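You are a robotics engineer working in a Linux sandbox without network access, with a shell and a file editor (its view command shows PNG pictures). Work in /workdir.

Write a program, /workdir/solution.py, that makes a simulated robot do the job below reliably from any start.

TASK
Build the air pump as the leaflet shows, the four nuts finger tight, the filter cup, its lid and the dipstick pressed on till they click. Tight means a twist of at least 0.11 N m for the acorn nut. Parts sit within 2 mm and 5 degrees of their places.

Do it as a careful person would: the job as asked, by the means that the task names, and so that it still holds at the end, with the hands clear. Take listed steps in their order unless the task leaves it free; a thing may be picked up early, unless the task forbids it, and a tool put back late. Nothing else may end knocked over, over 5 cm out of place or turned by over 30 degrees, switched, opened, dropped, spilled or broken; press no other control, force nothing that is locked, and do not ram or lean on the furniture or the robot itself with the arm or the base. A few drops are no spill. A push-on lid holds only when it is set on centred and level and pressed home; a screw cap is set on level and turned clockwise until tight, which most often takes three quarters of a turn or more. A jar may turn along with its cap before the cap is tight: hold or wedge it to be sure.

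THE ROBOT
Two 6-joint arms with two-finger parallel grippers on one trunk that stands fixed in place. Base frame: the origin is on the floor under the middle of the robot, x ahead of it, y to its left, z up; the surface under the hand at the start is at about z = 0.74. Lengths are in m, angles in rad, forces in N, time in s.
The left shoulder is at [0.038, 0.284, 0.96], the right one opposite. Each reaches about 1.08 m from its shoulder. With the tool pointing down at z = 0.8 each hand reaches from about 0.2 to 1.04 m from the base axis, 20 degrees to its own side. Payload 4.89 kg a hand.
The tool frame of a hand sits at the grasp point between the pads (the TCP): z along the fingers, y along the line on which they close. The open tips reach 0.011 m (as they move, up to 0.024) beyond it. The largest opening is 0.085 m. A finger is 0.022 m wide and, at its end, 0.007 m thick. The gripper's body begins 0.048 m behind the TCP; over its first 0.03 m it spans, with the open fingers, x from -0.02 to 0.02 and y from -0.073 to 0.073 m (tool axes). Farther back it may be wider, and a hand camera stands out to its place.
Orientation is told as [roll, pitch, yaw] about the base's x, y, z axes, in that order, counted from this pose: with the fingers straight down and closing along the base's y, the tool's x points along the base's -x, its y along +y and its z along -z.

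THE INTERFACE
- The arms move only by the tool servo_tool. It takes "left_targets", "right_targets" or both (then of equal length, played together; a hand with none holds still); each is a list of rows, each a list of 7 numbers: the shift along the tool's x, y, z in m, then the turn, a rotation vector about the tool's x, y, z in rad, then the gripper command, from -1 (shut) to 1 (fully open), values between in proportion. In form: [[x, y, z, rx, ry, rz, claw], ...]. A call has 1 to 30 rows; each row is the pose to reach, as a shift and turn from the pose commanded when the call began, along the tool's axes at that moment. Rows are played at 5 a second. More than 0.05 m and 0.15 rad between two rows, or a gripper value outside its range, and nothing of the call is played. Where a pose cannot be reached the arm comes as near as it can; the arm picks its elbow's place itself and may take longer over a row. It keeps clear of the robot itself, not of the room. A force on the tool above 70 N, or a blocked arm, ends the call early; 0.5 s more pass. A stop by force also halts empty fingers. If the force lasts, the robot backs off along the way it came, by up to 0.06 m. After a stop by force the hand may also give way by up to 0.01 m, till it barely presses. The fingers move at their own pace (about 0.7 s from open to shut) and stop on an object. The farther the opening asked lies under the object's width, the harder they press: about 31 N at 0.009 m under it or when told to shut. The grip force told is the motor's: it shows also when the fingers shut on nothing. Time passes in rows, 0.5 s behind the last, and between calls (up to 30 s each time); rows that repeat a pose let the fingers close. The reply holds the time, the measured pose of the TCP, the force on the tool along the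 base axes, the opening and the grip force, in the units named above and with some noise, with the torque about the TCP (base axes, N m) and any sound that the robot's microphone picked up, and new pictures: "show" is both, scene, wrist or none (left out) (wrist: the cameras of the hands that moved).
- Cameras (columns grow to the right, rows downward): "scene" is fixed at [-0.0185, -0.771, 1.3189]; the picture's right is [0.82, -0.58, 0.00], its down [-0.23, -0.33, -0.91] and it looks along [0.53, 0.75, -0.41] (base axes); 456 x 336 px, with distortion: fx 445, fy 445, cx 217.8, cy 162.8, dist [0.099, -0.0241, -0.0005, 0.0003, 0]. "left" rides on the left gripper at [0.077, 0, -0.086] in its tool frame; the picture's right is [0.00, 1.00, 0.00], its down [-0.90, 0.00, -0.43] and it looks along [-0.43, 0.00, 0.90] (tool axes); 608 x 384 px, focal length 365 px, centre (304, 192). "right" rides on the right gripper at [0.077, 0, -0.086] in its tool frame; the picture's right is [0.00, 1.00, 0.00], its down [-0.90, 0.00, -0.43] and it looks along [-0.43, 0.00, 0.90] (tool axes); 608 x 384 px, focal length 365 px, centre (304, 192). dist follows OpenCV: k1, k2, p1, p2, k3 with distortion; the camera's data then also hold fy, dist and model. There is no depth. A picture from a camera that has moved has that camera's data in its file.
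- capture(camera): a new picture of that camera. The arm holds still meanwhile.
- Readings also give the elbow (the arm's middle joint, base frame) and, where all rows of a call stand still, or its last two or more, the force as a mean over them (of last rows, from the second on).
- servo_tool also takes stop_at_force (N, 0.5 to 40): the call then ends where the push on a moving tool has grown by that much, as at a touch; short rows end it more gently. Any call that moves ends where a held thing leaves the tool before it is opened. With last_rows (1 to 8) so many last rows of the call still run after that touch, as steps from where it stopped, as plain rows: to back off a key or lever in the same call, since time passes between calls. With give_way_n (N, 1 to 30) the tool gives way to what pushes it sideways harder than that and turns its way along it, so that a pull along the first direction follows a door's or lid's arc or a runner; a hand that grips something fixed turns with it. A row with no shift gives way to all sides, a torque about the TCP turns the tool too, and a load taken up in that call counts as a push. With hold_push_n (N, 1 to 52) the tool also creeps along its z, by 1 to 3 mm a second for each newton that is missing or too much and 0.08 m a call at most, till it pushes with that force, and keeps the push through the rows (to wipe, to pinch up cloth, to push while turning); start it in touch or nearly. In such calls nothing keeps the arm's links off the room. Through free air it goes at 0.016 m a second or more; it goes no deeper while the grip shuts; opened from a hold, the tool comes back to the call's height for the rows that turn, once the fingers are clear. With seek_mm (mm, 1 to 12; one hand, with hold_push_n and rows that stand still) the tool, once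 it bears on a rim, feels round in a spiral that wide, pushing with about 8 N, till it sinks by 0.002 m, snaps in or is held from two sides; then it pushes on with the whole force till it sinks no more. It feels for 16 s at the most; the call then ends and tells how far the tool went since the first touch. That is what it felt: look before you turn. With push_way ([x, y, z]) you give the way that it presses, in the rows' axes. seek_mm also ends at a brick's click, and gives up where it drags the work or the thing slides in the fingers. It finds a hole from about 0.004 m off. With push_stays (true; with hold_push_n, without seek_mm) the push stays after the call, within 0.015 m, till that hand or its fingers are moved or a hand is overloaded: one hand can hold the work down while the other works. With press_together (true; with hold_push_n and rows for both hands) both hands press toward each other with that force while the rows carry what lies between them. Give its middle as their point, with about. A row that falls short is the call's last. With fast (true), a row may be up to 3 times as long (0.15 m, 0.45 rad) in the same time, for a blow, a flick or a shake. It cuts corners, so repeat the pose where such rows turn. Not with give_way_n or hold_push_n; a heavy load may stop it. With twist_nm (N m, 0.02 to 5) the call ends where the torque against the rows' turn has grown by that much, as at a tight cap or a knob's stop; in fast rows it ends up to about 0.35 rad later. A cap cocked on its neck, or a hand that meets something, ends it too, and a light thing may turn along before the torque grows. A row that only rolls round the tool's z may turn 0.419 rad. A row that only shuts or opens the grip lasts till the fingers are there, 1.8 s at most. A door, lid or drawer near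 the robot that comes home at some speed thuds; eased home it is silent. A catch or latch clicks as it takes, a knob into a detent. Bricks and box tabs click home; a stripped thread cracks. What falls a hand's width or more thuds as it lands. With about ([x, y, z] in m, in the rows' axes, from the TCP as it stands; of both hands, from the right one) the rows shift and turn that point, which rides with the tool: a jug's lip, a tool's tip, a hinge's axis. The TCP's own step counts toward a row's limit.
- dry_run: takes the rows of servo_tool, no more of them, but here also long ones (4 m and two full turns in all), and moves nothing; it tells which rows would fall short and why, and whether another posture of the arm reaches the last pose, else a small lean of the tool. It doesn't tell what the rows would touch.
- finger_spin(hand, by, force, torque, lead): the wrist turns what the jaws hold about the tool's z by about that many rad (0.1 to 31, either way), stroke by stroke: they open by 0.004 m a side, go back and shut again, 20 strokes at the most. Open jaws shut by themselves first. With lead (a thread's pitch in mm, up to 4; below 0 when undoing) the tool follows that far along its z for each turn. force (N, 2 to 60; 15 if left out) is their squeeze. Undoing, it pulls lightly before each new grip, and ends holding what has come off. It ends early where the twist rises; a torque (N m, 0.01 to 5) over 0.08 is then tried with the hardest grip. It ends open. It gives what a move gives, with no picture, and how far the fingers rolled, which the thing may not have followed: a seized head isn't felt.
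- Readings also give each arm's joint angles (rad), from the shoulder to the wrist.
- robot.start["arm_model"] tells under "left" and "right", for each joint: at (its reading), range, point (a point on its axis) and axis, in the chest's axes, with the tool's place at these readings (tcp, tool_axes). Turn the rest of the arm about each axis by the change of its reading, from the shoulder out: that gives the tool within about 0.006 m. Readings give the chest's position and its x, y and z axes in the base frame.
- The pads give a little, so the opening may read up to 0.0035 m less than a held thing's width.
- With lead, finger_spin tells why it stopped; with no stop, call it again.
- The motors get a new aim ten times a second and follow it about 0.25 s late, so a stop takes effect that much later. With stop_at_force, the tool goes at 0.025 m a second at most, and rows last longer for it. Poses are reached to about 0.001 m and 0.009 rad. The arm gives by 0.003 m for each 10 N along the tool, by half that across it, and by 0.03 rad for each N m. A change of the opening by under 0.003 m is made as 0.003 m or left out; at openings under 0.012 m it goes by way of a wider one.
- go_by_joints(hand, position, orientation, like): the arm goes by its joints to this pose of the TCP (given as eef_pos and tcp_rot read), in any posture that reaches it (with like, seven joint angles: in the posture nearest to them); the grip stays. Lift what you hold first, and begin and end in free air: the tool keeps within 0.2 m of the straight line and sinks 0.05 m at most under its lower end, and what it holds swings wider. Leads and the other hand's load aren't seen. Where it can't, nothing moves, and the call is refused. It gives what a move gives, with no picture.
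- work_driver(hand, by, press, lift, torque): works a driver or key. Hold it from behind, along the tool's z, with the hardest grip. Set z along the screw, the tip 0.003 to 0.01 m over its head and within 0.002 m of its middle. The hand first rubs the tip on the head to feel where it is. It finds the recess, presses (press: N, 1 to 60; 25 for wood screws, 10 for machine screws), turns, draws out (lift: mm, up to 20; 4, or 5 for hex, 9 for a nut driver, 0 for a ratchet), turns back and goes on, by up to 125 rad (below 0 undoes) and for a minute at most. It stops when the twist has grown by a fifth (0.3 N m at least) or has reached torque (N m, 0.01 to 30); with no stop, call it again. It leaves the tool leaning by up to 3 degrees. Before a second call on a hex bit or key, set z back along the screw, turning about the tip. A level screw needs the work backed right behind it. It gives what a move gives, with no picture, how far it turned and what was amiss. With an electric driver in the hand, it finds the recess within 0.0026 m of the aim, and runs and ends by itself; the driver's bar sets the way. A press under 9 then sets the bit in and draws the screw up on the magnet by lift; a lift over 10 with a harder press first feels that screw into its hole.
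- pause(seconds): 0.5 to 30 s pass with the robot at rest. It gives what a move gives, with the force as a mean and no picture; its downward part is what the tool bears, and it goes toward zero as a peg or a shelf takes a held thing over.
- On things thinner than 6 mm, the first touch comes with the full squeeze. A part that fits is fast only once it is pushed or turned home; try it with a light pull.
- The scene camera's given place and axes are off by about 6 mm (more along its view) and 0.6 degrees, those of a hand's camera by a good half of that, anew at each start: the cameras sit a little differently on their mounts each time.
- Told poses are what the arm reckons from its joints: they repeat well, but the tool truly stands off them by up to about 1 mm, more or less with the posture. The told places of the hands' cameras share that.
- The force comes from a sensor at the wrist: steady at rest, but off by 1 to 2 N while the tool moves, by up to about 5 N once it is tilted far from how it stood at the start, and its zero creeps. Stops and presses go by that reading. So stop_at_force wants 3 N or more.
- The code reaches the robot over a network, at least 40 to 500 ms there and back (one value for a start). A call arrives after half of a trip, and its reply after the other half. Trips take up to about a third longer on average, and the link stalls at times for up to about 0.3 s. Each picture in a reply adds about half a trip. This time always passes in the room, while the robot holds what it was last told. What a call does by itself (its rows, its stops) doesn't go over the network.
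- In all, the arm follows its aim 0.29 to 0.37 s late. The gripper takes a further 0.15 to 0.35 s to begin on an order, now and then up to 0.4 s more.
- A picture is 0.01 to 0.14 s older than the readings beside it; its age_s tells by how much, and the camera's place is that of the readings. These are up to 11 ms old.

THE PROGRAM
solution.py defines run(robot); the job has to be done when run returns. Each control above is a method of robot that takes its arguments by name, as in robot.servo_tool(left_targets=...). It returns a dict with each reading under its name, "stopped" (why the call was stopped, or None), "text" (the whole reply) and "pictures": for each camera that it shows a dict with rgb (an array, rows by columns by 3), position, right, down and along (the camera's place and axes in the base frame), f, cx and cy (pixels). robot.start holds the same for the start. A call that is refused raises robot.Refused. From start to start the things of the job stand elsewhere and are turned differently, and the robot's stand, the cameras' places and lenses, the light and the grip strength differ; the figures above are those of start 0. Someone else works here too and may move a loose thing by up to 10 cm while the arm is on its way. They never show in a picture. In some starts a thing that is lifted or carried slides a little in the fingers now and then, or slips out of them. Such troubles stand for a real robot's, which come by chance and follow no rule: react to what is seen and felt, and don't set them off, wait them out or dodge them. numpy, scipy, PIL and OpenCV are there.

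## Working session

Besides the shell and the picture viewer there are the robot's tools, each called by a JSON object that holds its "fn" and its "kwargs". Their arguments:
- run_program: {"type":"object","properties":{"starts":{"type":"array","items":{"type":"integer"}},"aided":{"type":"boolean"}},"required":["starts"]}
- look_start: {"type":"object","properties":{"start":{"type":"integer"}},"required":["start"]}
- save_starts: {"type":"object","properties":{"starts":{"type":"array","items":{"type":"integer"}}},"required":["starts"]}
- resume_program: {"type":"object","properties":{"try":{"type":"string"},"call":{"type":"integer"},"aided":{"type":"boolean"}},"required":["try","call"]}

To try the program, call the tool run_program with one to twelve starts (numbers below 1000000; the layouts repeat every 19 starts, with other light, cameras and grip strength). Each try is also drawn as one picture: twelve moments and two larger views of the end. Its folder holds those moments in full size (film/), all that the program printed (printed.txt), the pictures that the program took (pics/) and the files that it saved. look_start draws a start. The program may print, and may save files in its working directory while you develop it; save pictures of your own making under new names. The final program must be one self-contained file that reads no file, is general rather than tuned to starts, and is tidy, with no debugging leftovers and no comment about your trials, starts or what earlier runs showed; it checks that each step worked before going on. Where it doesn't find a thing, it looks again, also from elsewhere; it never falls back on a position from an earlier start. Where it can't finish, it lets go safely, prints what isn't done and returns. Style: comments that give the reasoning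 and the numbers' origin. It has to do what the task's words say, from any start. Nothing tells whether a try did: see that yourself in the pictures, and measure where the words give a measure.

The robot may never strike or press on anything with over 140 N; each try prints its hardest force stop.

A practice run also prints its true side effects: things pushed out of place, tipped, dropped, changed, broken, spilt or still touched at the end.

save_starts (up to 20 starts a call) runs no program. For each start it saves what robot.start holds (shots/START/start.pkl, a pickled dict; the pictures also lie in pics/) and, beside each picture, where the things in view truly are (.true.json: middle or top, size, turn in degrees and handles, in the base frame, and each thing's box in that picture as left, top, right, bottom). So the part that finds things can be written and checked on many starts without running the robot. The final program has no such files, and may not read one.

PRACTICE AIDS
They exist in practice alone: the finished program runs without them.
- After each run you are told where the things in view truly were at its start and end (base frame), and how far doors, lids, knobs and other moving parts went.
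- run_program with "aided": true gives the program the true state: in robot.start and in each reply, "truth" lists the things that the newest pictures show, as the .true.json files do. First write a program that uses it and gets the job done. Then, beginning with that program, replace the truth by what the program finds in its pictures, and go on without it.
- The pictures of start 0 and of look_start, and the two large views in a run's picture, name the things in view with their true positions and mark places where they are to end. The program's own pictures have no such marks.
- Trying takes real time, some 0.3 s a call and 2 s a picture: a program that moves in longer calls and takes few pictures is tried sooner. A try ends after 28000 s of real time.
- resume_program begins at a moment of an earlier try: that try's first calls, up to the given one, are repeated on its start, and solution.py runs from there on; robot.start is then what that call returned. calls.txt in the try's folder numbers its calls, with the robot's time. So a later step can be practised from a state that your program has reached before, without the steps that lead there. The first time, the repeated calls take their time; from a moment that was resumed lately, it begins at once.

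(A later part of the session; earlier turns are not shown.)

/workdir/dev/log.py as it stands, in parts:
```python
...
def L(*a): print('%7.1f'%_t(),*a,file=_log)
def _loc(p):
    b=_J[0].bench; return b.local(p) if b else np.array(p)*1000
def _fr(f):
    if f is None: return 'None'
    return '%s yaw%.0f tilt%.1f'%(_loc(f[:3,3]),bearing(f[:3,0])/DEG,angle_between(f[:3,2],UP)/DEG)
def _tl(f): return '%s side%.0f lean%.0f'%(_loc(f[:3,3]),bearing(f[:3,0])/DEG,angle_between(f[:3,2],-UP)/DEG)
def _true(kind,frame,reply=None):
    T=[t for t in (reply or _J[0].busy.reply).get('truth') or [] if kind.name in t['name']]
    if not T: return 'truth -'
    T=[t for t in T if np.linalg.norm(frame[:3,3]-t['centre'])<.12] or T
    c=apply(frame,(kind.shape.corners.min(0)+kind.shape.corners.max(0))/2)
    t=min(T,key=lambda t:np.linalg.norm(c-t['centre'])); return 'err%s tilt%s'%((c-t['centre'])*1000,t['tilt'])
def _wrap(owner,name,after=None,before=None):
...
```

```bash
cd /workdir; sed -n 281,540p src/g_job.py
```

```text
        part.frame = goal
        self.last_seen, self.astray = part.waist, None
        self.bench.loose.append(part)
        self.let_go()

    def recover(self):
        """Frees the hand after a mishap; a part that it still holds is put back where it lay."""
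        arm = self.busy
        arm.ease()
        if self.held and not self.still_held():
            self.last_seen, self.held, arm.load = arm.measured[:3, 3], None, None
        else:
            arm.shunned.append(arm.bound_for)
        if not self.held:
            arm.grip(max(arm.opening, arm.gap + 6 * MM))
        arm.move(shifted(arm.aim, 0.04 * UP))
        if self.held:
            self.put_down(self.held.frame)

    # ----- setting in -------------------------------------------------------------------------
    def bring(self, goal):
        """Carries the held part to a tool pose over the pump.

        It goes low over the bench and rises only beside the pump, so that it has not far to fall
        if it slips on the way.
        """
        def exposure(*ends):
            """The heights over the lowest way, summed over the rows."""
            paths = [arm.path(a, b, solids) for a, b in zip(ends, ends[1:])]
            return np.inf if None in paths else sum(max(0, tool[2, 3] - floor - 0.03) for legs in paths for tool in rows_of(legs))

        arm, solids = self.busy, self.solids()
        hand = arm.hand
        floor = self.bench.height + goal[2, 3] - moved_balls(goal, np.vstack(hand))[:, 2].min()
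        feet = []
        for out, side, height in itertools.product((0.085, 0.1, 0.12, 0.15, 0.19), np.arange(0, 360, 22.5) * DEG, (0.035, 0.06)):
            foot = pose((*(goal[:3, 3] + out * heading(side))[:2], floor + height), goal[:3, :3])
            # Farther out, higher up and toward the bench's near edge are each a little worse.
            feet.append((math.dist(foot[:3, 3], arm.aim[:3, 3]) + 2 * out + 2 * height + 0.05 * max(0, -np.cos(side)), foot))
        ways, tried = [(exposure(arm.aim, goal), [goal])], []
        for _, foot in sorted(feet, key=lambda foot: foot[0]) if arm.aim[2, 3] < goal[2, 3] - 0.02 else ():
            if len(tried) < 7 and all(math.dist(foot[:3, 3], other[:3, 3]) > 0.03 for other in tried) and all(
                    arm.clearance(shifted(foot, up * UP), hand, solids) > 0.01 for up in np.arange(0, goal[2, 3] - foot[2, 3], 0.02)):
                tried.append(foot)
                ways.append((exposure(arm.aim, foot, goal), [foot, goal]))
        for stop in min(ways, key=lambda way: way[0])[1]:
            arm.travel(stop, solids)

    def set_in(self, seat):
        """Brings the held part over its seat and lowers it by feel; tells whether it got all the way."""
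        arm = self.busy
        # The part never sits in the fingers quite as planned. The last way is felt, so it may be a little tighter.
        tight = self.bench.solids(slack=1.5 * MM)
        for _ in range(3):
            _, goal = release_pose(arm, self.hold, seat, self.solids(), arm.aim)
            if goal is None:
                _, goal = release_pose(arm, self.hold, seat, tight, arm.aim)
            if goal is None:
                break
            over = pose(seat.raised(seat.entry + 7)[:3, 3], goal[:3, :3])
            self.bring(over @ self.hold.tool)
            self.look_in_hand()
            if best_place(arm, self.hold, goal[None], tight)[1] is None:
                continue
            arm.settle(over @ self.hold.tool)
            if self.lower(seat, goal):
                return goal[2, 3] < seat.frame[2, 3] + 1.5 * MM
            arm.move(over @ self.hold.tool)
        raise Mishap(f"the {seat.kind.name} does not go onto its seat")

    def lower(self, seat, goal):
        """Feels the held part down to a pose; tells whether it got there."""
        def lacking():
            return (arm.measured @ inverse(self.hold.tool))[2, 3] - goal[2, 3]

        arm = self.busy
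        # A nut stops on the start of the thread, and what clicks stops 4 mm over its seat.
        enough = (seat.entry - 1 if seat.kind is NUT else 5.5 if seat.clicks else 1.5) * MM
        for _ in range(3):
            before = lacking()
            arm.feel(-(before + 1.5 * MM) * UP, 5)
            if lacking() < enough or lacking() > before - 1.5 * MM:
                break
        if lacking() > enough and seat.kind is not NUT:
            arm.press(10, seek_mm=3)
            arm.ease()
        if not self.still_held():
            raise Mishap(f"the {seat.kind.name} has slipped out of the fingers")
        return lacking() < enough + (2.5 * MM if seat.kind is NUT else 0)

    def screw_on(self):
        """Runs the held nut down its stud till the twist is well over the 0.11 N m that count as tight."""
        arm, travelled = self.busy, 0
        self.held, arm.load = None, None
        for _ in range(6):
            # Each call ends with the fingers open.
            arm.note(self.robot.finger_spin(hand=arm.name, by=20, force=20, torque=0.2, lead=PITCH))
            arm.aim, arm.opening, arm.sureness = arm.measured, arm.gap, 0
            travelled += PITCH * arm.reply["fingers rolled"] / (2 * np.pi)
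            reason = str(arm.reply["stopped"])
            # The thread takes the nut 7.5 mm down; a twist before that is not yet the washer.
            tight = "torque asked" in reason and travelled > 6
            if tight or "nothing" in reason:
                break
        arm.move(shifted(arm.aim, 0.025 * UP))
        return tight

    def push_home(self):
        """Pushes harder step by step, till there is a click or the fingers slide down the part."""
        arm = self.busy
        clicks, floor = arm.clicks, arm.measured[2, 3] - 8 * MM
        for force in PUSHES:
            arm.press(force)
            if arm.clicks > clicks or arm.measured[2, 3] < floor:
                break
        arm.ease()

    def tamp(self, part, seat):
        """Presses a part home with the finger tips on its top."""
        kind = seat.kind
        top = kind.shape.bodies[0 if kind is HEAD else -1][:, 2].max() * UP
        holds = [hold_at(top, turn(x=lean * DEG) @ FROM_ABOVE, seat.span, 0, -11 * abs(np.sin(lean * DEG)), 0)
                 for lean in (0, 9, -9, 18, -18, 27, -27)]
        solids = self.solids([part])
        plans = [(*release_pose(arm, hold, seat, solids), arm, hold) for arm in self.arms for hold in holds]
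        _, goal, arm, hold = min(plans, key=lambda plan: plan[0] - 0.5 * (plan[2] is self.busy))
        if goal is None:
            return
        self.use(arm)
        arm.opening = hold.width
        over = pose(seat.raised(min(seat.entry, 60) + 10)[:3, 3], goal[:3, :3]) @ hold.tool
        arm.travel(over, self.solids())
        arm.tare()
        arm.feel((goal @ hold.tool)[:3, 3] - over[:3, 3] - 2.5 * MM * UP, 8)
        if seat.clicks:
            self.push_home()
        arm.move(over)

    def seen_on(self, part, seat):
        """Whether pictures show the part on its seat; if so, its pose is set to what they show."""
        kind, views = seat.kind, []
        for tilt in (30, 15, 30):
            views += self.glance(apply(seat.frame, kind.height * UP), 0.17, tilt=tilt, earlier=views, without=[part])
            if views:
                frame = fit(kind.shape, seat.frame, views, (0.001, 0.001, 0.002, 0.02, 0.02, 0.3 if kind is NUT else 0.01))
                off = inverse(seat.frame) @ frame
                # Heights are seen less surely than places, and a part that hangs on its guides is far higher.
                if (judge(kind, frame, views) > 0.35 and np.hypot(*off[:2, 3]) < 2 * MM and abs(off[2, 3]) < 3 * MM
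                        and angle_between(off[:3, 2], UP) < 4 * DEG):
                    part.frame = frame
                    return True
        return False

    def clicks(self):
        return sum(arm.clicks for arm in self.arms)

    def fasten(self, seat):
        """Sets the held part on its seat, screws or pushes it home and lets it go; tells whether a nut got tight."""
        self.last_seen, clicks = seat.frame[:3, 3], self.clicks()
        self.set_in(seat)
        if seat.kind is NUT:
            return self.screw_on()
        if seat.clicks and self.clicks() == clicks:
            self.push_home()
        self.hold.tool = inverse(seat.frame) @ self.busy.aim        # the fingers may have slid down it
        self.let_go()
        return False

    def confirm(self, seat, clicks):
        """Presses home a part that has not clicked or does not sit, and makes sure in pictures that it is on."""
        part = Part(seat.kind, seat.frame)
        self.bench.built.append(part)
        if seat.clicks and self.clicks() == clicks:
            self.tamp(part, seat)
        if not self.seen_on(part, seat):
            if seat.kind is not NUT:
                self.tamp(part, seat)
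            if not self.seen_on(part, seat):
                raise Mishap(f"the {seat.kind.name} is not on its seat")
        self.astray = None
        return part.frame

    def install(self, seat):
        """Gets a part onto a seat, by way of the bench where needed; gives its pose there."""
        self.last_seen, troubled, tight, done, clicks = None, False, False, len(self.bench.built), self.clicks()
        for arm in self.arms:
            arm.shunned.clear()
        for _ in range(30):         # a pinch often needs several tries
            try:
                if troubled:
                    self.recover()
                    troubled = False
                if not (self.astray and self.trace(seat)):
                    stopover = self.fetch(seat)
                    if stopover is not None:
                        self.put_down(stopover)
                        continue
                    tight = self.fasten(seat)
                frame = self.confirm(seat, clicks)
                if seat.kind is NUT and not tight or seat.clicks and self.clicks() == clicks:
                    raise Failed(f"the {seat.kind.name} is on, but not fast")
                return frame
            except (Mishap, self.robot.Refused) as mishap:
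                print(f"Trying again: {mishap}.")
                del self.bench.built[done:]
                troubled = True
        raise Failed(f"the {seat.kind.name} could not be fitted")

    def build(self):
        """The leaflet's steps. Heights are those of the parts' undersides over the bench."""
        def at(x, y, z, base=None):
            middle = self.bench.spot(0, 0) if base is None else base[:3, 3]
            return pose((*middle[:2], self.bench.height), self.bench.pump[:3, :3]) @ pose(np.array([x, y, z]) * MM)

        def stack(kind, z):
            return self.install(Seat(kind, at(0, 0, z), STUD_TOP - z, 44))

        stack(BASE_GASKET, DECK)
        stack(CYLINDER, 86)
        stack(COPPER_GASKET, 146)
        valve_plate = stack(VALVE_PLATE, 148)
        self.install(Seat(INTAKE_VALVE, at(0, POCKET, 151, valve_plate), 5, 0))
        self.install(Seat(OUTLET_VALVE, at(0, -POCKET, 151, valve_plate), 5, 0))
        stack(HEAD_GASKET, 156)
        head = stack(HEAD, 157.5)
        for x, y in STUDS:
            self.install(Seat(WASHER, at(x, y, 183.5), STUD_TOP - 183.5, 10))
        for x, y in STUDS:
            self.install(Seat(NUT, at(x, y, 185.1), STUD_TOP - 185.1, 0, leans=(0,)))
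        cup = self.install(Seat(CUP, at(0, SPIGOT, 183.5, head), 7.5, 28, clicks=True))
        self.install(Seat(ELEMENT, at(0, 0, 192.5, cup), 9.5, 14))
        self.install(Seat(LID, at(0, 0, 193.5, cup), 22, 15, clicks=True))
        self.install(Seat(DIPSTICK, at(TUBE, 0, 15.2), 46, 0, clicks=True, leans=(27, -27, 36, -36, 45, -45)))

    def withdraw(self):
        """Puts down what is still held and takes the hands away."""
        try:
            if self.held:
                self.recover()
            self.use(None)
        except (Failed, Mishap) as trouble:
            print(f"The hands stay where they are: {trouble}.")


def run(robot):
    job = Job(robot)
    try:
        job.survey()
        job.build()
        print("The pump is built.")
    except (Failed, Mishap, robot.Refused) as trouble:
        built = [part.kind for part in job.bench.built] if job.bench else []
        print(f"Stopped: {trouble}.")
        print("Not fitted: " + ", ".join(kind.name for kind in KINDS if built.count(kind) < kind.count) + ".")
    job.withdraw()
```

```bash
cd /workdir; cat dev/log.py dev/plan.py dev/resume.py dev/mkresume.py dev/off.py dev/t35.py dev/t43.py dev/ed.py dev/build.py dev/stop.py; ls runs | tail -30
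```

```text
# ---- development harness ----
import pickle, time, traceback, gzip
_log=open('log.txt','w',buffering=1); _J=[None]; _pics=[]; _truth={}
np.set_printoptions(precision=1,suppress=True,linewidth=200)
def _t():
    j=_J[0]; return max(a.reply['time_s'] for a in j.arms) if j else 0
def L(*a): print('%7.1f'%_t(),*a,file=_log)
def _loc(p):
    b=_J[0].bench; return b.local(p) if b else np.array(p)*1000
def _fr(f):
    if f is None: return 'None'
    return '%s yaw%.0f tilt%.1f'%(_loc(f[:3,3]),bearing(f[:3,0])/DEG,angle_between(f[:3,2],UP)/DEG)
def _tl(f): return '%s side%.0f lean%.0f'%(_loc(f[:3,3]),bearing(f[:3,0])/DEG,angle_between(f[:3,2],-UP)/DEG)
def _true(kind,frame,reply=None):
    T=[t for t in (reply or _J[0].busy.reply).get('truth') or [] if kind.name in t['name']]
    if not T: return 'truth -'
    T=[t for t in T if np.linalg.norm(frame[:3,3]-t['centre'])<.12] or T
    c=apply(frame,(kind.shape.corners.min(0)+kind.shape.corners.max(0))/2)
    t=min(T,key=lambda t:np.linalg.norm(c-t['centre'])); return 'err%s tilt%s'%((c-t['centre'])*1000,t['tilt'])
def _wrap(owner,name,after=None,before=None):
    f=owner[name] if isinstance(owner,dict) else getattr(owner,name)
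    def g(*a,**k):
        if before: before(*a,**k)
        t=time.process_time()
        try: r=f(*a,**k)
        except Exception as e:
            L('  !',name,type(e).__name__,e); raise
        if after:
            s=after(r,*a,**k)
            if s is not None: L(name,s,'[%.1fs]'%(time.process_time()-t) if time.process_time()-t>1 else '')
        return r
    if isinstance(owner,dict): owner[name]=g
    else: setattr(owner,name,g)
def _note(r,arm,reply):
    if (reply.get('stopped') and 'changed by' not in str(reply['stopped'])) or reply.get('heard') or 'fingers rolled' in reply:
        return '%s stopped=%s heard=%s rolled=%s at %s gap %.1f'%(arm.name,reply.get('stopped'),reply.get('heard'),reply.get('fingers rolled'),_loc(arm.measured[:3,3]),arm.gap*1000)
_wrap(Arm,'note',_note)
def _play(r,arm,poses,**o):
    if 'hold_push_n' in o:
        said=[l for l in arm.reply['text'].split('\n') if not l.startswith(('left_','right_','chest','time_s','truth'))]
        return '%s F%s at %s %s'%({k:v for k,v in o.items() if k!='push_way'},np.array(arm.reading('ft_force')),_loc(arm.measured[:3,3]),' | '.join(said)[:300])
_wrap(Arm,'play',_play)
def _pic(v,arm):
    import inspect
    tag=([f.function for f in inspect.stack(0) if f.function in ('look_in_hand','take','seen_on','fetch','find','survey','find_pump')]+['other'])[0]
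    j=_J[0]; v.number=len(_pics); p=dict(arm.reply['pictures'][arm.name])
    _pics.append(dict(tag=tag,hand=arm.name,pic=p,position=arm.measured[:3,3],gap=arm.gap,mount=arm.mount,truth=arm.reply.get('truth'),t=_t(),seat=getattr(j,'_seat',None),
        held=None if not j.held else (j.held.kind.name,j.hold.tool,j.hold.rough),pump=j.bench.pump if j.bench else None))
_wrap(Arm,'picture',_pic)
_wrap(Arm,'feel',lambda r,arm,s,f,**k:'%s by %.1f -> %s F%s'%(r,np.linalg.norm(s)*1000,_loc(arm.measured[:3,3]),np.array(arm.reading('ft_force'))))
_wrap(Arm,'grip',lambda r,arm,o:'ask %.1f gap %.1f force %.0f'%(o*1000,arm.gap*1000,arm.reading('gripper_force')))
_wrap(Arm,'settle',lambda r,arm,g,**k:'left %s'%((g[:3,3]-arm.measured[:3,3])*1000))
_wrap(Arm,'ease',lambda r,arm:'F%s at %s'%(np.array(arm.reading('ft_force'))-arm.unloaded,_loc(arm.measured[:3,3])))
_wrap(Job,'find_pump',lambda r,j:_fr(r))
def _dump(j):
    b=j.bench
    return dict(pump=b.pump,fittings=b.fittings,loose=[(p.kind.name,p.frame,p.score) for p in b.loose],built=[(p.kind.name,p.frame) for p in b.built],
                arms=[dict(mount=a.mount,offset=a.offset,aim=a.aim,opening=a.opening) for a in j.arms],busy=j.busy and j.busy.name)
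def _survey(r,j):
    pickle.dump(dict(_dump(j),start={k:v for k,v in j.robot.start.items() if k!='pictures'}),open('bench.pkl','wb'))
    return 'pump %s yaw %.2f offsets %s found %d missing %s weak %s'%(j.bench.pump[:3,3]*1000,bearing(j.bench.pump[:3,0])/DEG,[a.offset*1000 for a in j.arms],len(j.bench.loose),
        [k.name for k in KINDS if sum(p.kind is k for p in j.bench.loose)<k.count],[(p.kind.name,round(p.score,2)) for p in j.bench.loose if p.score<.6])
_wrap(Job,'survey',_survey)
def _begin(j,seat):
    j._seat=(seat.kind.name,seat.frame); L('=====',seat.kind.name,'calls',_calls[0]); _states.append(dict(_dump(j),call=_calls[0],name=seat.kind.name)); pickle.dump(_states,open('states.pkl','wb'))
    if seat.kind.name==STOP_AT: raise Failed('stop')
_states=[]; _calls=[0]
_wrap(Job,'install',None,_begin)
def _choose(r,j,parts,seat):
    t,p,s=r
    if not t: return 'NONE '+_fr(p.frame)
    return '%s %s straight=%s cost %.1f open %.0f pick %s place %s'%(t.arm.name,'rough'*t.hold.rough,s,t.cost,t.opening*1000,_tl(p.frame@t.hold.tool),_tl(t.goal@t.hold.tool))
_wrap(Job,'choose',_choose)
_wrap(Job,'update',lambda r,j,p,v:'#%d %s score %.2f %s'%(v[-1].number,_fr(p.frame),p.score,_true(p.kind,p.frame)))
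def _inf(r,kind,frame,view):
    d=inverse(view.tool)@r@inverse(inverse(view.tool)@frame); w=kind.waist*MM*UP
    return '#%d moved(tool) %s rot %s support %.2f (was %.2f) %s'%(view.number,(apply(r,w)-apply(frame,w))@view.tool[:3,:3]*1000,rotation_vector(d[:3,:3])/DEG,view.support(kind.shape,r),view.support(kind.shape,frame),_true(kind,r))
_wrap(globals(),'in_fingers',_inf)
_wrap(Job,'lower',lambda r,j,seat,goal:'%s lacking %.1f goal over seat %.1f'%(r,((j.busy.measured@inverse(j.hold.tool))[2,3]-goal[2,3])*1000,(goal[2,3]-seat.frame[2,3])*1000))
_wrap(Job,'screw_on',lambda r,j:str(r))
_wrap(Job,'tamp',lambda r,j,p,seat:'done')
_wrap(Job,'put_down',lambda r,j,g:_fr(j.bench.loose[-1].frame))
_wrap(Job,'find',lambda r,j,k:None); _wrap(Job,'recover',lambda r,j:'ok')
_wrap(Job,'seen_on',lambda r,j,p,seat:'#%d %s seat:%s'%(len(_pics)-1,r and 'off %s tilt %.1f'%((p.frame[:3,3]-seat.frame[:3,3])*1000,angle_between(p.frame[:3,2],UP)/DEG),_true(seat.kind,seat.frame)))
_init=Job.__init__
def _init2(self,robot): _init(self,robot); _J[0]=self
Job.__init__=_init2
class _Counted:
    def __init__(s,r): s._r=r
    def __getattr__(s,n):
        f=getattr(s._r,n)
        if n in ('servo_tool','finger_spin','pause','capture','go_by_joints'):
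            def g(*a,**k): _calls[0]+=1; return f(*a,**k)
            return g
        return f
_run=run
STOP_AT=None
def run(robot):
    try: _run(_Counted(robot))
    except Exception: L(traceback.format_exc()); print(traceback.format_exc()[-600:])
    L('end, cpu %.0f calls %d pics %d'%(time.process_time(),_calls[0],len(_pics)))
    pickle.dump(_pics,open('pics.pkl','wb'))
"""kinematic dry run of the whole job on a saved bench"""
from env import *
import types
def load(path):
    D=pickle.load(open(path,'rb')); robot=types.SimpleNamespace(start=D['start'],Refused=KeyError)
    j=Job(robot); j.bench=Bench(D['pump']); j.bench.fittings=D['fittings']; K={k.name:k for k in KINDS}
    j.bench.board,j.bench.strip=(shifted(f[0],-4.5*MM*UP) for f in D['fittings'][:2])
    j.bench.loose=[Part(K[n],f,s) for n,f,s in D['loose']]
    for a,d in zip(j.arms,D['arms']): a.mount,a.aim,a.opening=d['mount'],d['aim'],d['opening']
    for a in j.arms: a.aim=pose((0.35,0.7*a.side,1.12),tool_axes(np.pi))
    j.busy=[a for a in j.arms if a.name==D['busy']][0]; return j
J=[None]; TIME=[0]
def play(self,poses,**o):
    self.aim=poses[-1]; TIME[0]+=.2*len(poses)+.9
    assert all(self.joints(p) is not None for p in poses), 'unreachable'
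    return False
Arm.play=play; Arm.measured=property(lambda s:getattr(s,'aim',np.eye(4))); Arm.gap=property(lambda s:getattr(s,'fake',.085))
def grip(s,o): s.fake=o+.01 if o<s.opening else o; s.opening=min(o,OPEN)
Arm.grip=grip; Arm.force=lambda s:np.zeros(3)
Arm.picture=lambda s:types.SimpleNamespace(mask_fingers=lambda:None,eye=(s.aim@s.mount)[:3,3])
Job.update=lambda *a:None; Job.look_in_hand=lambda s:None
def seen_on(s,part,seat):
    assert s.glance(apply(seat.frame,seat.kind.height*UP),0.17,tilt=30,without=[part]); return True
Job.seen_on=seen_on
def lower(s,seat,goal): s.busy.play([goal@s.hold.tool]); s.busy.clicks+=1; return True
Job.lower=lower
def screw_on(s): s.held=s.busy.load=None; s.busy.opening=.022; s.busy.move(shifted(s.busy.aim,.025*UP)); return True
Job.screw_on=screw_on
def feel(s,shift,f,**k): s.play([shifted(s.aim,shift*(0.55 if abs(shift[2]+.02)<1e-9 else 1))]); return False
Arm.feel=feel; Arm.press=lambda s,f,**k:None
_c=Job.choose; N=[0]
def choose(s,parts,seat):
    t0=time.time(); r=t,p,st=_c(s,parts,seat); N[0]+=1
    tl=lambda f:'side%4.0f lean%3.0f'%(bearing(f[:3,0])/DEG,angle_between(f[:3,2],-UP)/DEG)
    if not t: print('  NONE',p.kind.name,s.bench.local(p.waist).round())
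    elif N[0]%2==0 and (VERBOSE or t.cost>(4.5 if st else 7.5)): print('  %-15s %s %-5s %s cost %.1f open %2.0f %s pick %s %s place %s %s %.1fs'%(p.kind.name,'seat ' if st else 'bench',t.arm.name,'rough'*t.hold.rough+'pinch'*t.hold.pinch,t.cost,t.opening/MM,'ov%.0f'%(depth_of(p.kind,t.hold)/MM),s.bench.local(p.waist).round(),tl(p.frame@t.hold.tool),'+%.0f'%((t.goal[2,3]-seat.frame[2,3])/MM) if st else s.bench.local(t.goal[:3,3]).round(),tl(t.goal@t.hold.tool),time.time()-t0),flush=True)
    return r
Job.choose=choose
def find(s,kind):
    p=[p for p in s.bench.loose if p.kind is kind]
    if not p: raise Failed('missing '+kind.name)
    return p
Job.find=find
_tr=Arm.travel
def travel(s,goal,solids):
    try: _tr(s,goal,solids)
    except Mishap:
        hand=gripper_balls(s.opening)+([] if s.load is None else [s.load]); print('  NOWAY',s.name,s.aim[:3,3],goal[:3,3],s.joints(s.aim),s.joints(goal))
        if VERBOSE:
            for t in (s.aim,goal): print('   ',[round(solids.clearance(moved_balls(t,g))/MM,1) for g in hand],s.clearance(t,[],solids)/MM,'up',[round(s.clearance(shifted(t,h*UP),hand,solids)/MM,1) for h in (0,.01,.02,.04,.08,.13,.2,.3)],'back',[round(s.clearance(backed(t,h),hand,solids)/MM,1) for h in (.01,.02,.04,.08,.13,.2,.3)])
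        raise
Arm.travel=travel
_br=Job.bring
def bring(s,goal):
    rows=[]; arm=s.busy; p0=Arm.play; a0=arm.aim
    def pl(a,poses,**o): rows.extend(poses); return p0(a,poses,**o)
    Arm.play=pl; t0=time.time()
    try: _br(s,goal)
    finally: Arm.play=p0
    z=np.array([s.bench.local(apply(r@inverse(s.hold.tool),s.held.kind.shape.corners))[:,2].min() for r in rows]); HIGH.append((len(z),(z>90).sum()))
    if VERBOSE: print('      bring %d rows, %d high, z'%(len(z),(z>90).sum()),z.round().astype(int).tolist()[::2],'%.1fs'%(time.time()-t0))
Job.bring=bring; HIGH=[]
VERBOSE='-v' in sys.argv
def one(path):
    import io,contextlib
    out=io.StringIO()
    with contextlib.redirect_stdout(out):
        j=load(glob.glob('/workdir/runs/%s/bench2.pkl'%path)[0]); t=time.time(); print(path,j.bench.pump[:2,3]); TIME[0]=N[0]=0
        try: j.build(); j.withdraw()
        except Failed as e: print('  FAILED',e)
        print('  cpu %.0f sim %.0f transfers %d rows/high %s'%(time.time()-t,TIME[0],N[0]//2,np.sum(HIGH,0))); HIGH.clear()
if __name__=='__main__':
    from multiprocessing import Pool
    paths=[a for a in sys.argv[1:] if a!='-v']
    if paths==['all']: paths=list({int(p.split('start')[1].split('/')[0])%19:p.split('/')[3] for p in sorted(glob.glob('/workdir/runs/*/bench2.pkl'))}.values())
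    with Pool(2) as p:
        for o in p.imap(one,paths): print(o,end='',flush=True)
# ---- resume from a logged state ----
import base64
_S=pickle.loads(base64.b64decode(RESUME))
_run3=run
def run(robot):
    class R:
        start={**_S['start'],**robot.start}
        def __getattr__(s,n): return getattr(robot,n)
    K={k.name:k for k in KINDS}; todo=[Part(K[n],f) for n,f in _S['built']]; _calls[0]=_S['call']
    def survey(j):
        j.bench=Bench(_S['pump']); j.bench.fittings=_S['fittings']; j.bench.board,j.bench.strip=(shifted(f[0],-4.5*MM*UP) for f in _S['fittings'][:2]); j.bench.loose=[Part(K[n],f,s) for n,f,s in _S['loose']]
        for a,d in zip(j.arms,_S['arms']): a.mount,a.offset,a.aim,a.opening=d['mount'],d['offset'],d['aim'],d['opening']; a.sureness=3
        j.busy=[a for a in j.arms if a.name==_S['busy']][0]
        pickle.dump(dict(_dump(j),start=_S['start']),open('bench0.pkl','wb'))
    Job.survey=survey; inst=Job.install
    def install(j,seat):
        if not todo and seat.kind.name in SKIP: todo.append(Part(seat.kind,seat.frame))
        if not todo: return inst(j,seat)
        j.bench.built.append(todo.pop(0)); return j.bench.built[-1].frame
    Job.install=install
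    _run3(R())
"""mkresume.py RUN KIND [nth] [stop kind]: builds solution.py to resume there, prints the call number"""
import os,sys,pickle,base64,glob; sys.path.insert(0,'/workdir/dev'); import build
run,kind=sys.argv[1:3]; nth=int(sys.argv[3]) if len(sys.argv)>3 else 0
S=[s for s in pickle.load(open('/workdir/runs/%s/states.pkl'%run,'rb')) if s['name']==kind][nth]
B=pickle.load(open(glob.glob('/workdir/runs/%s/bench*.pkl'%run)[0],'rb')); S['start']=B['start']; S['fittings']=B['fittings']
open('/workdir/dev/_state.py','w').write('RESUME=%r\nSTOP_AT=%r\nSKIP=%r\n'%(base64.b64encode(pickle.dumps(S)),sys.argv[4] if len(sys.argv)>4 else None,os.environ.get('SKIP','').split(',')))
open('/workdir/solution.py','w').write(build.source(['/workdir/dev/%s.py'%n for n in ('log','_state','resume')])); print('call',S['call'])
"""offline access to the pictures of a logged run"""
from env import *
K={k.name:k for k in KINDS}
def run_of(name):
    d='/workdir/runs/%s/'%name; D=pickle.load(open(d+'bench.pkl','rb')); b=Bench(D['pump']); b.fittings=D['fittings']; b.board,b.strip=(shifted(f[0],-4.5*MM*UP) for f in D['fittings'][:2]); b.loose=[Part(K[n],f,s) for n,f,s in D['loose']]
    P=pickle.load(open(d+'pics.pkl','rb')); b.D=D
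    class Views:
        def __len__(s): return len(P)
        def __getitem__(s,n):
            p=P[n]; a=D['arms'][p['hand']=='right']; early=p['tag'] in('survey','find_pump') and np.abs(p['mount']-a['mount']).max()>1e-9
            v=HandView(p['pic'],p['position']+(a['offset'] if early else 0),p['gap'],a['mount']).mask_fingers(); v.p=p; v.raw=p['pic']['rgb']; v.number=n; return v
    return b,P,Views()
def truth_of(p,kind): return [t for t in p['truth'] or [] if kind.name in t['name']]
def save(rows,name='a'): cv2.imwrite('/workdir/v/%s.png'%name,np.clip(rows,0,255).astype(np.uint8)[...,::-1])
def grid(ims,cols):
    ims=list(ims)
    while len(ims)%cols: ims.append(ims[0]*0)
    return np.vstack([np.hstack(ims[i:i+cols]) for i in range(0,len(ims),cols)])
"""survey offline on logged runs, against truth"""
from off import *
import sys
def err(b,part,T):
    k=part.kind; c=apply(part.frame,(k.shape.corners.min(0)+k.shape.corners.max(0))/2)
    T=[t for t in T if k.name in t['name']]
    if not T: return None
    t=min(T,key=lambda t:np.linalg.norm(c-t['centre'])); return (c-t['centre'])/MM,angle_between(part.frame[:3,2],UP)/DEG,t['tilt']
def one(r):
    b,P,V=run_of(r); n=[i for i,p in enumerate(P) if p['tag']=='survey']; vs=[V[i] for i in n]; T=[t for i in n for t in P[i]['truth'] or []]
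    old=b.loose; b.loose=[]; t=time.process_time(); b.measure_fittings(vs); F=b.recognise(vs,KINDS); out='%s %.0fs found %d (was %d) missing %s\n'%(r,time.process_time()-t,len(F),len(old),[k.name for k in KINDS if sum(p.kind is k for p in F)<k.count])
    for p in F:
        e=err(b,p,T); z=5 if p.kind is HEAD or p.kind is DIPSTICK else 1.6
        if e and (np.hypot(*e[0][:2])>(2.5 if p.kind not in(HEAD,NUT,DIPSTICK) else 9) or abs(e[0][2])>z or abs(e[1]-e[2])>3 or p.score<.55): out+='   %s %s err %s tilt %.0f/%d score %.2f\n'%(p.kind.name,b.local(p.waist).round(),*e,p.score)
    D=b.D; D['fittings']=b.fittings; D['loose']=[(p.kind.name,p.frame,p.score) for p in F]; pickle.dump(D,open('/workdir/runs/%s/bench2.pkl'%r,'wb'))
    return out
if __name__=='__main__':
    from multiprocessing import Pool
    R=sys.argv[1:] or list({int(p.split('start')[1].split('/')[0])%19:p.split('/')[3] for p in sorted(glob.glob('/workdir/runs/*/pics.pkl'))}.values())
    with Pool(2) as p:
        for o in p.imap(one,R): print(o,end='',flush=True)
"""recognition of fallen parts (views from 0.42 m)"""
from off import *
exec(open('fallen.py').read())
def one(r):
    b,P,V=run_of(r); vs=[V[i] for i,p in enumerate(P) if p['tag']=='survey']; b.measure_fittings(vs); out='';ims=[]; loose=list(b.loose); gone=set()
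    for _,n,i in [c for c in CASES if c[0]==r]:
        k=K[n]; t=truth_near(b,P[i],k); b.fallen={k}; v=V[i]; t0=time.time(); S=b.solids(loose=False)
        loose=[q for q in loose if not (q.kind is k and k.count==1) and (not b.good_views(q.kind,q.frame,[v],S) or judge(q.kind,q.frame,[v])>.4)]
        while sum(q.kind is k for q in loose)>=k.count: loose.remove(min((q for q in loose if q.kind is k),key=lambda q:judge(k,q.frame,[v])))
        F=b.recognise([v],[k],loose); p=min(F,key=lambda p:np.linalg.norm(p.waist-t['centre']),default=None); loose+=F
        s='NOT FOUND'; im=crop(v,np.array(t['centre']),.075 if k.width>50 else .035,170)
        if p:
            c=apply(p.frame,(k.shape.corners.min(0)+k.shape.corners.max(0))/2); s='err %s tilt %.0f score %.2f'%(((c-t['centre'])/MM).round(1),angle_between(p.frame[:3,2],UP)/DEG,p.score)
            im=cv2.resize(overlay(v,[(k.shape,p.frame)],3,130 if k.width>50 else 60,v.raw),(170,170),interpolation=cv2.INTER_AREA)
        im=im.copy(); cv2.putText(im,'%s %d/%s'%(n[-8:],t['tilt'],p and round(angle_between(p.frame[:3,2],UP)/DEG)),(2,12),0,.42,(255,255,0),1); ims.append(im)
        out+='%s %-15s true tilt %3d  %s %.0fs\n'%(r[-3:],n,t['tilt'],s,time.time()-t0)
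    return out,ims
from multiprocessing import Pool
I=[]
with Pool(2) as p:
    for o,ims in p.imap(one,sorted({c[0] for c in CASES})): print(o,end=''); I+=ims
save(grid(I,8))
def sub(path, old, new):
    path='/workdir/src/'+{'a':'a_geometry','b':'b_arm','c':'c_vision','d':'d_parts','e':'e_bench','f':'f_grasps','g':'g_job'}[path]+'.py'
    s=open(path).read(); assert s.count(old)==1, (path, old[:80], s.count(old)); open(path,'w').write(s.replace(old,new))
def between(path, start, end, new):
    path='/workdir/src/'+{'a':'a_geometry','b':'b_arm','c':'c_vision','d':'d_parts','e':'e_bench','f':'f_grasps','g':'g_job'}[path]+'.py'
    s=open(path).read(); assert s.count(start)==1,(start,s.count(start)); i=s.index(start); j=s.index(end,i) if end else len(s); open(path,'w').write(s[:i]+new+s[j:])
import glob,sys
def source(extra=()):
    parts=[open(p).read().strip('\n') for p in sorted(glob.glob('/workdir/src/*.py'))+list(extra)]
    return '\n\n\n'.join(parts)+'\n'
if __name__=='__main__':
    open('/workdir/solution.py','w').write(source(['/workdir/dev/'+a+'.py' for a in sys.argv[1:]]))
STOP_AT='base gasket'
023_start103
023_start104
023_start106
023_start108
023_start111
023_start112
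023_start113
023_start95
023_start96
023_start98
024_start114
024_start115
024_start116
024_start117
024_start118
024_start119
024_start121
024_start127
025_start114
025_start115
025_start116
025_start117
025_start118
025_start119
026_start133
026_start135
026_start136
026_start137
026_start138
026_start139
```

```bash
cd /workdir/dev; python3 - <<'E'
s=open('log.py').read()
s=s.replace("('look_in_hand','take','seen_on','fetch','find','survey','find_pump')","('look_in_hand','take','seen_on','search','trace','fetch','find','survey','find_pump')")
s=s.replace("'rough'*t.hold.rough,s,t.cost","'rough'*t.hold.rough+'pinch'*t.hold.pinch,s,t.cost")
s=s.replace("_wrap(Job,'find',lambda r,j,k:None);","""_wrap(Job,'bring',lambda r,j,g:'at '+_tl(g)); _wrap(Job,'trace',lambda r,j,seat:str(r),lambda j,seat:L('trace from',_loc(j.last_seen))); _wrap(Job,'confirm',lambda r,j,s,c:None)
def _rec(r,b,views,kinds,known=(),levels=None):
    if known is b.loose and r: return '#%s '%[getattr(v,'number',0) for v in views]+'; '.join('%s %s %.2f %s'%(p.kind.name,_fr(p.frame),p.score,_true(p.kind,p.frame)) for p in r)
_wrap(Bench,'recognise',_rec)
_wrap(Job,'find',lambda r,j,k:None);""")
s=s.replace("    pickle.dump(_pics,open('pics.pkl','wb'))","    pickle.dump(_pics,open('pics.pkl','wb'))")
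open('log.py','w').write(s)
E
export OMP_NUM_THREADS=1; ls ../runs/*/bench2.pkl | wc -l; timeout 500 python3 plan.py 023_start104 023_start106 2>&1 | head -40
```

```text
19
023_start104 [ 0.44 -0.07]
  acorn nut       bench right  cost 9.5 open 28 ov11 pick [-106. -338.    7.] side 167 lean 45 place [-110. -210.    0.] side 130 lean 45 0.5s
  acorn nut       bench left  rough cost 8.2 open 32 ov10 pick [74. 60.  7.] side-165 lean 30 place [100.  81.   7.] side -58 lean 30 4.7s
  acorn nut       bench left   cost 7.6 open 28 ov10 pick [100.  90.   7.] side  90 lean 36 place [-140.   30.    0.] side-110 lean 54 0.9s
  acorn nut       bench right  cost 7.7 open 28 ov10 pick [-140. -120.    7.] side  90 lean 36 place [-140. -120.    0.] side 130 lean 54 1.0s
  dipstick        seat  right  cost 7.7 open 32 ov16 pick [ -50. -150.   11.] side 147 lean 58 place +0 side-165 lean 45 0.1s
  cpu 110 sim 622 transfers 26 rows/high [418 213]
023_start106 [ 0.44 -0.02]
  acorn nut       bench right  cost 7.6 open 28 ov10 pick [-46. -97.   7.] side-160 lean 36 place [-140. -180.    0.] side 170 lean 54 0.4s
  acorn nut       bench left   cost 7.7 open 28 ov10 pick [-170.    0.    7.] side  45 lean 36 place [-170.    0.    0.] side-130 lean 54 0.6s
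  dipstick        seat  right  cost 5.4 open 32 ov16 pick [-140.  -75.   10.] side 135 lean 45 place +0 side-180 lean 45 0.8s
  cpu 124 sim 694 transfers 30 rows/high [402 202]
```

```bash
cd /workdir; cp -r src src_bak_0940; python3 dev/build.py log; python3 -c "import ast;ast.parse(open('solution.py').read())"; cd dev; export OMP_NUM_THREADS=1; (nohup sh -c 'python3 t35.py > /tmp/t35.out 2>&1; python3 plan.py all > /tmp/plan.out 2>&1' >/dev/null 2>&1 &)
```

```text
(no output)
```

{"fn": "run_program", "kwargs": {"starts": [153,154,156,157,158,160,161,163,164,165,168,169], "aided": true}}

```text
start 153: the program ran to its end; ended at 2247 s after 602 calls; force stops 0; side effects: none; picture: runs/027_start153/film.png
truly, at the start (base frame, m): base gasket middle [0.478, 0.183, 0.762], turned -87.0 degrees; copper gasket middle [0.39, 0.294, 0.762], turned -92.0 degrees; head gasket middle [0.48, 0.292, 0.762], turned -90.0 degrees; valve plate middle [0.392, 0.184, 0.765], turned -87.0 degrees; finned cylinder middle [0.297, 0.072, 0.77], turned 1.0 degrees; intake valve middle [0.492, -0.098, 0.748], turned -104.0 degrees; outlet valve middle [0.241, -0.195, 0.748], turned -63.0 degrees; cylinder head middle [0.38, 0.413, 0.756], turned -165.0 degrees; stud washer middle [0.485, -0.165, 0.76], turned -90.0 degrees; stud washer middle [0.485, -0.215, 0.76], turned -90.0 degrees; stud washer middle [0.485, -0.265, 0.76], turned -90.0 degrees; stud washer middle [0.485, -0.315, 0.76], turned -90.0 degrees; filter element middle [0.434, -0.247, 0.751], turned -166.0 degrees; acorn nut middle [0.533, -0.089, 0.747], turned 103.0 degrees; acorn nut middle [0.375, -0.125, 0.747], turned -16.0 degrees; acorn nut middle [0.444, -0.145, 0.747],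 turned -173.0 degrees
truly, at the end (base frame, m): base gasket middle [0.44, -0.02, 0.826], turned -90.0 degrees; copper gasket middle [0.44, -0.02, 0.887], turned -90.0 degrees; head gasket middle [0.44, -0.02, 0.897], turned -90.0 degrees; valve plate middle [0.44, -0.02, 0.892], turned -90.0 degrees; finned cylinder middle [0.44, -0.02, 0.856], turned -90.0 degrees; cylinder head middle [0.44, -0.028, 0.914], turned -90.0 degrees; stud washer middle [0.459, 0.011, 0.924], turned -77.0 degrees; stud washer middle [0.46, -0.051, 0.924], turned -75.0 degrees; stud washer middle [0.42, 0.011, 0.924], turned -75.0 degrees; filter element middle [0.44, -0.016, 0.944], turned -90.0 degrees; acorn nut middle [0.46, 0.011, 0.936], turned -133.0 degrees; acorn nut middle [0.421, 0.011, 0.936], turned -141.0 degrees; acorn nut middle [0.42, -0.051, 0.936], turned 100.0 degrees; filter cup middle [0.44, -0.016, 0.933], turned 115.0 degrees; filter lid middle [0.44, -0.016, 0.947], turned 85.0 degrees; oil dipstick middle [0.388, -0.02, 0.789], turned 169.0 degrees
Trying again: the right hand fell short.
Trying again: the right hand fell short.
The pump is built.

start 154: the simulator could not run this start; take another

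start 156: the simulator could not run this start; take another

start 157: the simulator could not run this start; take another

start 158: the simulator could not run this start; take another

start 160: the simulator could not run this start; take another

start 161: the simulator could not run this start; take another

start 163: the simulator could not run this start; take another

start 164: the simulator could not run this start; take another

start 165: the simulator could not run this start; take another

start 168: the program ran to its end; ended at 2933 s after 941 calls; force stops 0; side effects: none; picture: runs/027_start168/film.png
truly, at the start (base frame, m): base gasket middle [0.529, 0.228, 0.762], turned -95.0 degrees; copper gasket middle [0.44, 0.343, 0.762], turned -106.0 degrees; head gasket middle [0.532, 0.347, 0.762], turned -85.0 degrees; valve plate middle [0.453, 0.226, 0.764], turned -91.0 degrees; finned cylinder middle [0.381, 0.113, 0.77], turned -33.0 degrees; intake valve middle [0.579, -0.085, 0.748], turned 63.0 degrees; outlet valve middle [0.591, -0.179, 0.748], turned 53.0 degrees; cylinder head middle [0.333, 0.379, 0.756], turned 119.0 degrees; stud washer middle [0.535, -0.115, 0.76], turned -90.0 degrees; stud washer middle [0.535, -0.165, 0.76], turned -90.0 degrees; stud washer middle [0.535, -0.215, 0.76], turned -90.0 degrees; stud washer middle [0.535, -0.265, 0.76], turned -90.0 degrees; filter element middle [0.43, -0.059, 0.751], turned 82.0 degrees; acorn nut middle [0.547, -0.368, 0.747], turned 73.0 degrees; acorn nut middle [0.296, -0.254, 0.747], turned -156.0 degrees; acorn nut middle [0.341, -0.074, 0.747], turned 52.0 degrees
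truly, at the end (base frame, m): valve plate middle [0.49, 0.03, 0.892], turned -90.0 degrees; finned cylinder middle [0.49, 0.03, 0.856], turned -91.0 degrees; cylinder head middle [0.49, 0.022, 0.914], turned -90.0 degrees; stud washer middle [0.471, 0.061, 0.924], turned -90.0 degrees; stud washer middle [0.47, -0.001, 0.924], turned -70.0 degrees; acorn nut middle [0.51, -0.001, 0.936], turned 34.0 degrees; acorn nut middle [0.471, 0.061, 0.936], turned -85.0 degrees; acorn nut middle [0.47, -0.001, 0.936], turned -15.0 degrees; filter cup middle [0.49, 0.034, 0.933], turned 37.0 degrees; filter lid middle [0.49, 0.034, 0.947], turned -75.0 degrees; oil dipstick middle [0.438, 0.03, 0.789], turned 169.0 degrees; rotor vane middle [0.41, -0.671, 0.762], turned 0.0 degrees; rotor vane middle [0.41, -0.635, 0.762], turned 0.0 degrees; cylinder liner middle [0.53, -0.785, 0.758], turned -50.0 degrees; end plate middle [0.53, -0.67, 0.747], turned -115.0 degrees
Trying again: the acorn nut is not where it was.
Trying again: the acorn nut is not where it was.
Trying again: a finger met something over the acorn nut.
Trying again: the acorn nut is not where it was.
Trying again: the fingers did not close on the acorn nut.
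Trying again: the acorn nut is not where it was.
Trying again: the right hand fell short.
Trying again: the right hand was stopped: stopped in row 1 (right hand): the held thing left the tool; the commanded pose is now the measured one.
Trying again: the fingers did not close on the acorn nut.
Trying again: the right hand fell short.
Trying again: the acorn nut has slipped out of the fingers.
Trying again: the fingers did not close on the acorn nut.
Trying again: the fingers did not close on the acorn nut.
Trying again: the right hand was stopped: stopped in row 1 (right hand): the held thing left the tool; the commanded pose is now the measured one.
Trying again: the right hand was stopped: stopped in row 5 (right hand): the held thing left the tool; the commanded pose is now the measured one.
Trying again: the fingers did not close on the acorn nut.
Trying again: the acorn nut is not where it was.
Trying again: the right hand fell short.
Trying again: the fingers did not close on the acorn nut.
Trying again: the right hand fell short.
Trying again: the right hand fell short.
Trying again: a finger met something over the dipstick.
Trying again: the dipstick is not where it was.
The pump is built.

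start 169: the program ran to its end; ended at 2427 s after 790 calls; force stops 0; side effects: none; picture: runs/027_start169/film.png
truly, at the start (base frame, m): base gasket middle [0.63, 0.177, 0.762], turned -90.0 degrees; copper gasket middle [0.554, 0.299, 0.76], turned -89.0 degrees; head gasket middle [0.63, 0.292, 0.762], turned -90.0 degrees; valve plate middle [0.555, 0.174, 0.764], turned -88.0 degrees; finned cylinder middle [0.453, 0.08, 0.77], turned 100.0 degrees; intake valve middle [0.588, -0.167, 0.748], turned -109.0 degrees; outlet valve middle [0.449, -0.245, 0.748], turned -163.0 degrees; cylinder head middle [0.425, 0.313, 0.756], turned 105.0 degrees; stud washer middle [0.635, -0.165, 0.76], turned -90.0 degrees; stud washer middle [0.635, -0.215, 0.76], turned -90.0 degrees; stud washer middle [0.635, -0.265, 0.76], turned -90.0 degrees; stud washer middle [0.635, -0.315, 0.76], turned -90.0 degrees; filter element middle [0.62, -0.492, 0.751], turned 12.0 degrees; acorn nut middle [0.602, 0.069, 0.747], turned 16.0 degrees; acorn nut middle [0.681, -0.285, 0.747], turned 149.0 degrees; acorn nut middle [0.41, -0.312, 0.747], turned -78.0 degrees
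truly, at the end (base frame, m): valve plate middle [0.59, -0.021, 0.892], turned -90.0 degrees; finned cylinder middle [0.59, -0.02, 0.856], turned 90.0 degrees; cylinder head middle [0.59, -0.028, 0.914], turned -90.0 degrees; stud washer middle [0.609, 0.011, 0.924], turned -88.0 degrees; stud washer middle [0.571, 0.011, 0.924], turned -62.0 degrees; stud washer middle [0.57, -0.051, 0.924], turned -74.0 degrees; acorn nut middle [0.609, -0.051, 0.936], turned 36.0 degrees; acorn nut middle [0.571, 0.011, 0.936], turned 158.0 degrees; acorn nut middle [0.57, -0.051, 0.936], turned 164.0 degrees; filter cup middle [0.59, -0.016, 0.933], turned 118.0 degrees; filter lid middle [0.59, -0.016, 0.947], turned 156.0 degrees; oil dipstick middle [0.538, -0.02, 0.789], turned 93.0 degrees; rotor vane middle [0.51, -0.685, 0.762], turned 0.0 degrees; rotor vane middle [0.51, -0.721, 0.762], turned 0.0 degrees
Trying again: the base gasket is not on its seat.
Trying again: the cylinder head is not where it was.
Trying again: the dipstick does not go onto its seat.
Trying again: the right hand has no free way.
Trying again: the right hand was stopped: stopped in row 20 (right hand): the held thing left the tool; the commanded pose is now the measured one.
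The pump is built.
```

```bash
cd /workdir; ls -d runs/027*; for d in runs/027*; do echo $d $(ls $d | tr '\n' ' '); done; free -m; df -h /workdir | tail -1; cat /tmp/t35.out | head -40; grep -c . /tmp/plan.out; grep -B3 -i "NONE\|FAILED\|NOWAY\|Trace" /tmp/plan.out | head -40
```

```text
runs/027_start153
runs/027_start154
runs/027_start156
runs/027_start157
runs/027_start158
runs/027_start160
runs/027_start161
runs/027_start163
runs/027_start164
runs/027_start165
runs/027_start168
runs/027_start169
runs/027_start153 bench.pkl calls.txt film film.png log.txt pics pics.pkl printed.txt solution.py states.pkl
runs/027_start154 log.txt pics printed.txt solution.py
runs/027_start156 log.txt pics printed.txt solution.py
runs/027_start157 log.txt pics printed.txt solution.py
runs/027_start158 log.txt pics printed.txt solution.py
runs/027_start160 log.txt pics printed.txt solution.py
runs/027_start161 log.txt pics printed.txt solution.py
runs/027_start163 log.txt pics printed.txt solution.py
runs/027_start164 log.txt pics printed.txt solution.py
runs/027_start165 log.txt pics printed.txt solution.py
runs/027_start168 bench.pkl calls.txt film film.png log.txt pics pics.pkl printed.txt solution.py states.pkl
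runs/027_start169 bench.pkl calls.txt film film.png log.txt pics pics.pkl printed.txt solution.py states.pkl
               total        used        free      shared  buff/cache   available
Mem:            3984         373        3500          13         340        3611
Swap:              0           0           0
/dev/vda        252G  4.9G   77G   7% /
026_start135 30s found 20 (was 19) missing []
026_start137 25s found 20 (was 20) missing []
   dipstick [ 120. -261.   10.] err [-0.54 -0.51  1.62] tilt 95/90 score 0.76
026_start139 31s found 20 (was 20) missing []
024_start121 29s found 20 (was 20) missing []
026_start133 28s found 20 (was 20) missing []
025_start115 27s found 20 (was 20) missing []
018_start10 27s found 20 (was 20) missing []
   filter element [ -40. -247.   17.] err [ 0.92 -0.82  2.49] tilt 0/0 score 0.88
   acorn nut [ -62. -191.    7.] err [ 0.29 -1.11  2.01] tilt 90/90 score 0.73
   base gasket [ 44. 201.  26.] err [-2.04  2.06  6.4 ] tilt 0/0 score 0.70
   outlet valve [  84. -275.    9.] err [ 0.74 -0.99  1.84] tilt 0/0 score 0.69
   head gasket [ 39. 315.  27.] err [-2.08  2.55  7.16] tilt 0/0 score 0.66
   filter cup [ -48. -359.    6.] err [0.99 0.01 2.24] tilt 0/0 score 0.61
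   acorn nut [102. -39.   7.] err [1.31 0.88 2.01] tilt 90/90 score 0.61
   finned cylinder [-133.   74.   50.] err [0.28 1.61 1.99] tilt 0/0 score 0.59
   filter lid [ -32. -123.   18.] err [1.81 0.15 2.49] tilt 0/0 score 0.59
   copper gasket [-51. 318.  27.] err [-2.4   1.41  6.87] tilt 0/0 score 0.58
   acorn nut [-108. -430.    7.] err [ 1.12 -0.36  2.01] tilt 90/90 score 0.55
   valve plate [-55. 202.  25.] err [0.68 3.82 1.99] tilt 0/0 score 0.49
   intake valve [-148.  150.    9.] err [-0.42  2.47  1.84] tilt 0/0 score 0.48
   washer [  44. -146.   20.] err [ 1.37 -1.16  1.79] tilt 0/0 score 0.88
   washer [  43. -246.   20.] err [ 1.18 -1.11  1.79] tilt 0/0 score 0.80
   washer [  42. -295.   20.] err [ 1.23 -0.55  1.79] tilt 0/0 score 0.77
   washer [  44. -195.   20.] err [ 2.3  -0.01  1.79] tilt 0/0 score 0.75
   acorn nut [-190. -343.   17.] err [ 1.4  -0.5  12.28] tilt 90/90 score 0.50
023_start106 27s found 20 (was 20) missing []
   filter cup [ 53. 103.   6.] err [0.32 0.02 0.6 ] tilt 0/0 score 0.52
018_start12 27s found 20 (was 20) missing []
024_start127 28s found 20 (was 20) missing []
018_start14 29s found 20 (was 20) missing []
   filter cup [  84. -389.    6.] err [-0.22  0.1   0.52] tilt 0/0 score 0.52
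018_start15 32s found 20 (was 20) missing []
026_start136 32s found 20 (was 20) missing []
026_start138 30s found 20 (was 19) missing []
   acorn nut [126.  89.   7.] err [-0.99 -0.2   0.23] tilt 90/90 score 0.53
023_start103 80s found 20 (was 20) missing []
   washer [  43. -209.   16.] err [-1.41  1.79  5.86] tilt 8/0 score 0.62
023_start104 79s found 20 (was 19) missing []
   acorn nut [-106. -338.    7.] err [ 2.68 -0.05  0.77] tilt 90/90 score 0.54
109
  dipstick        seat  right  cost 5.6 open 32 ov16 pick [-114. -230.   10.] side-166 lean 45 place +0 side-179 lean 45 0.3s
  cpu 109 sim 633 transfers 25 rows/high [397 210]
018_start12 [0.79 0.23]
  NONE filter element [ 96. -40.  17.]
  NONE filter element [ 96. -40.  17.]
  NONE dipstick [ 86. -15.  10.]
  FAILED there is no way to grip the filter element where it lies
```

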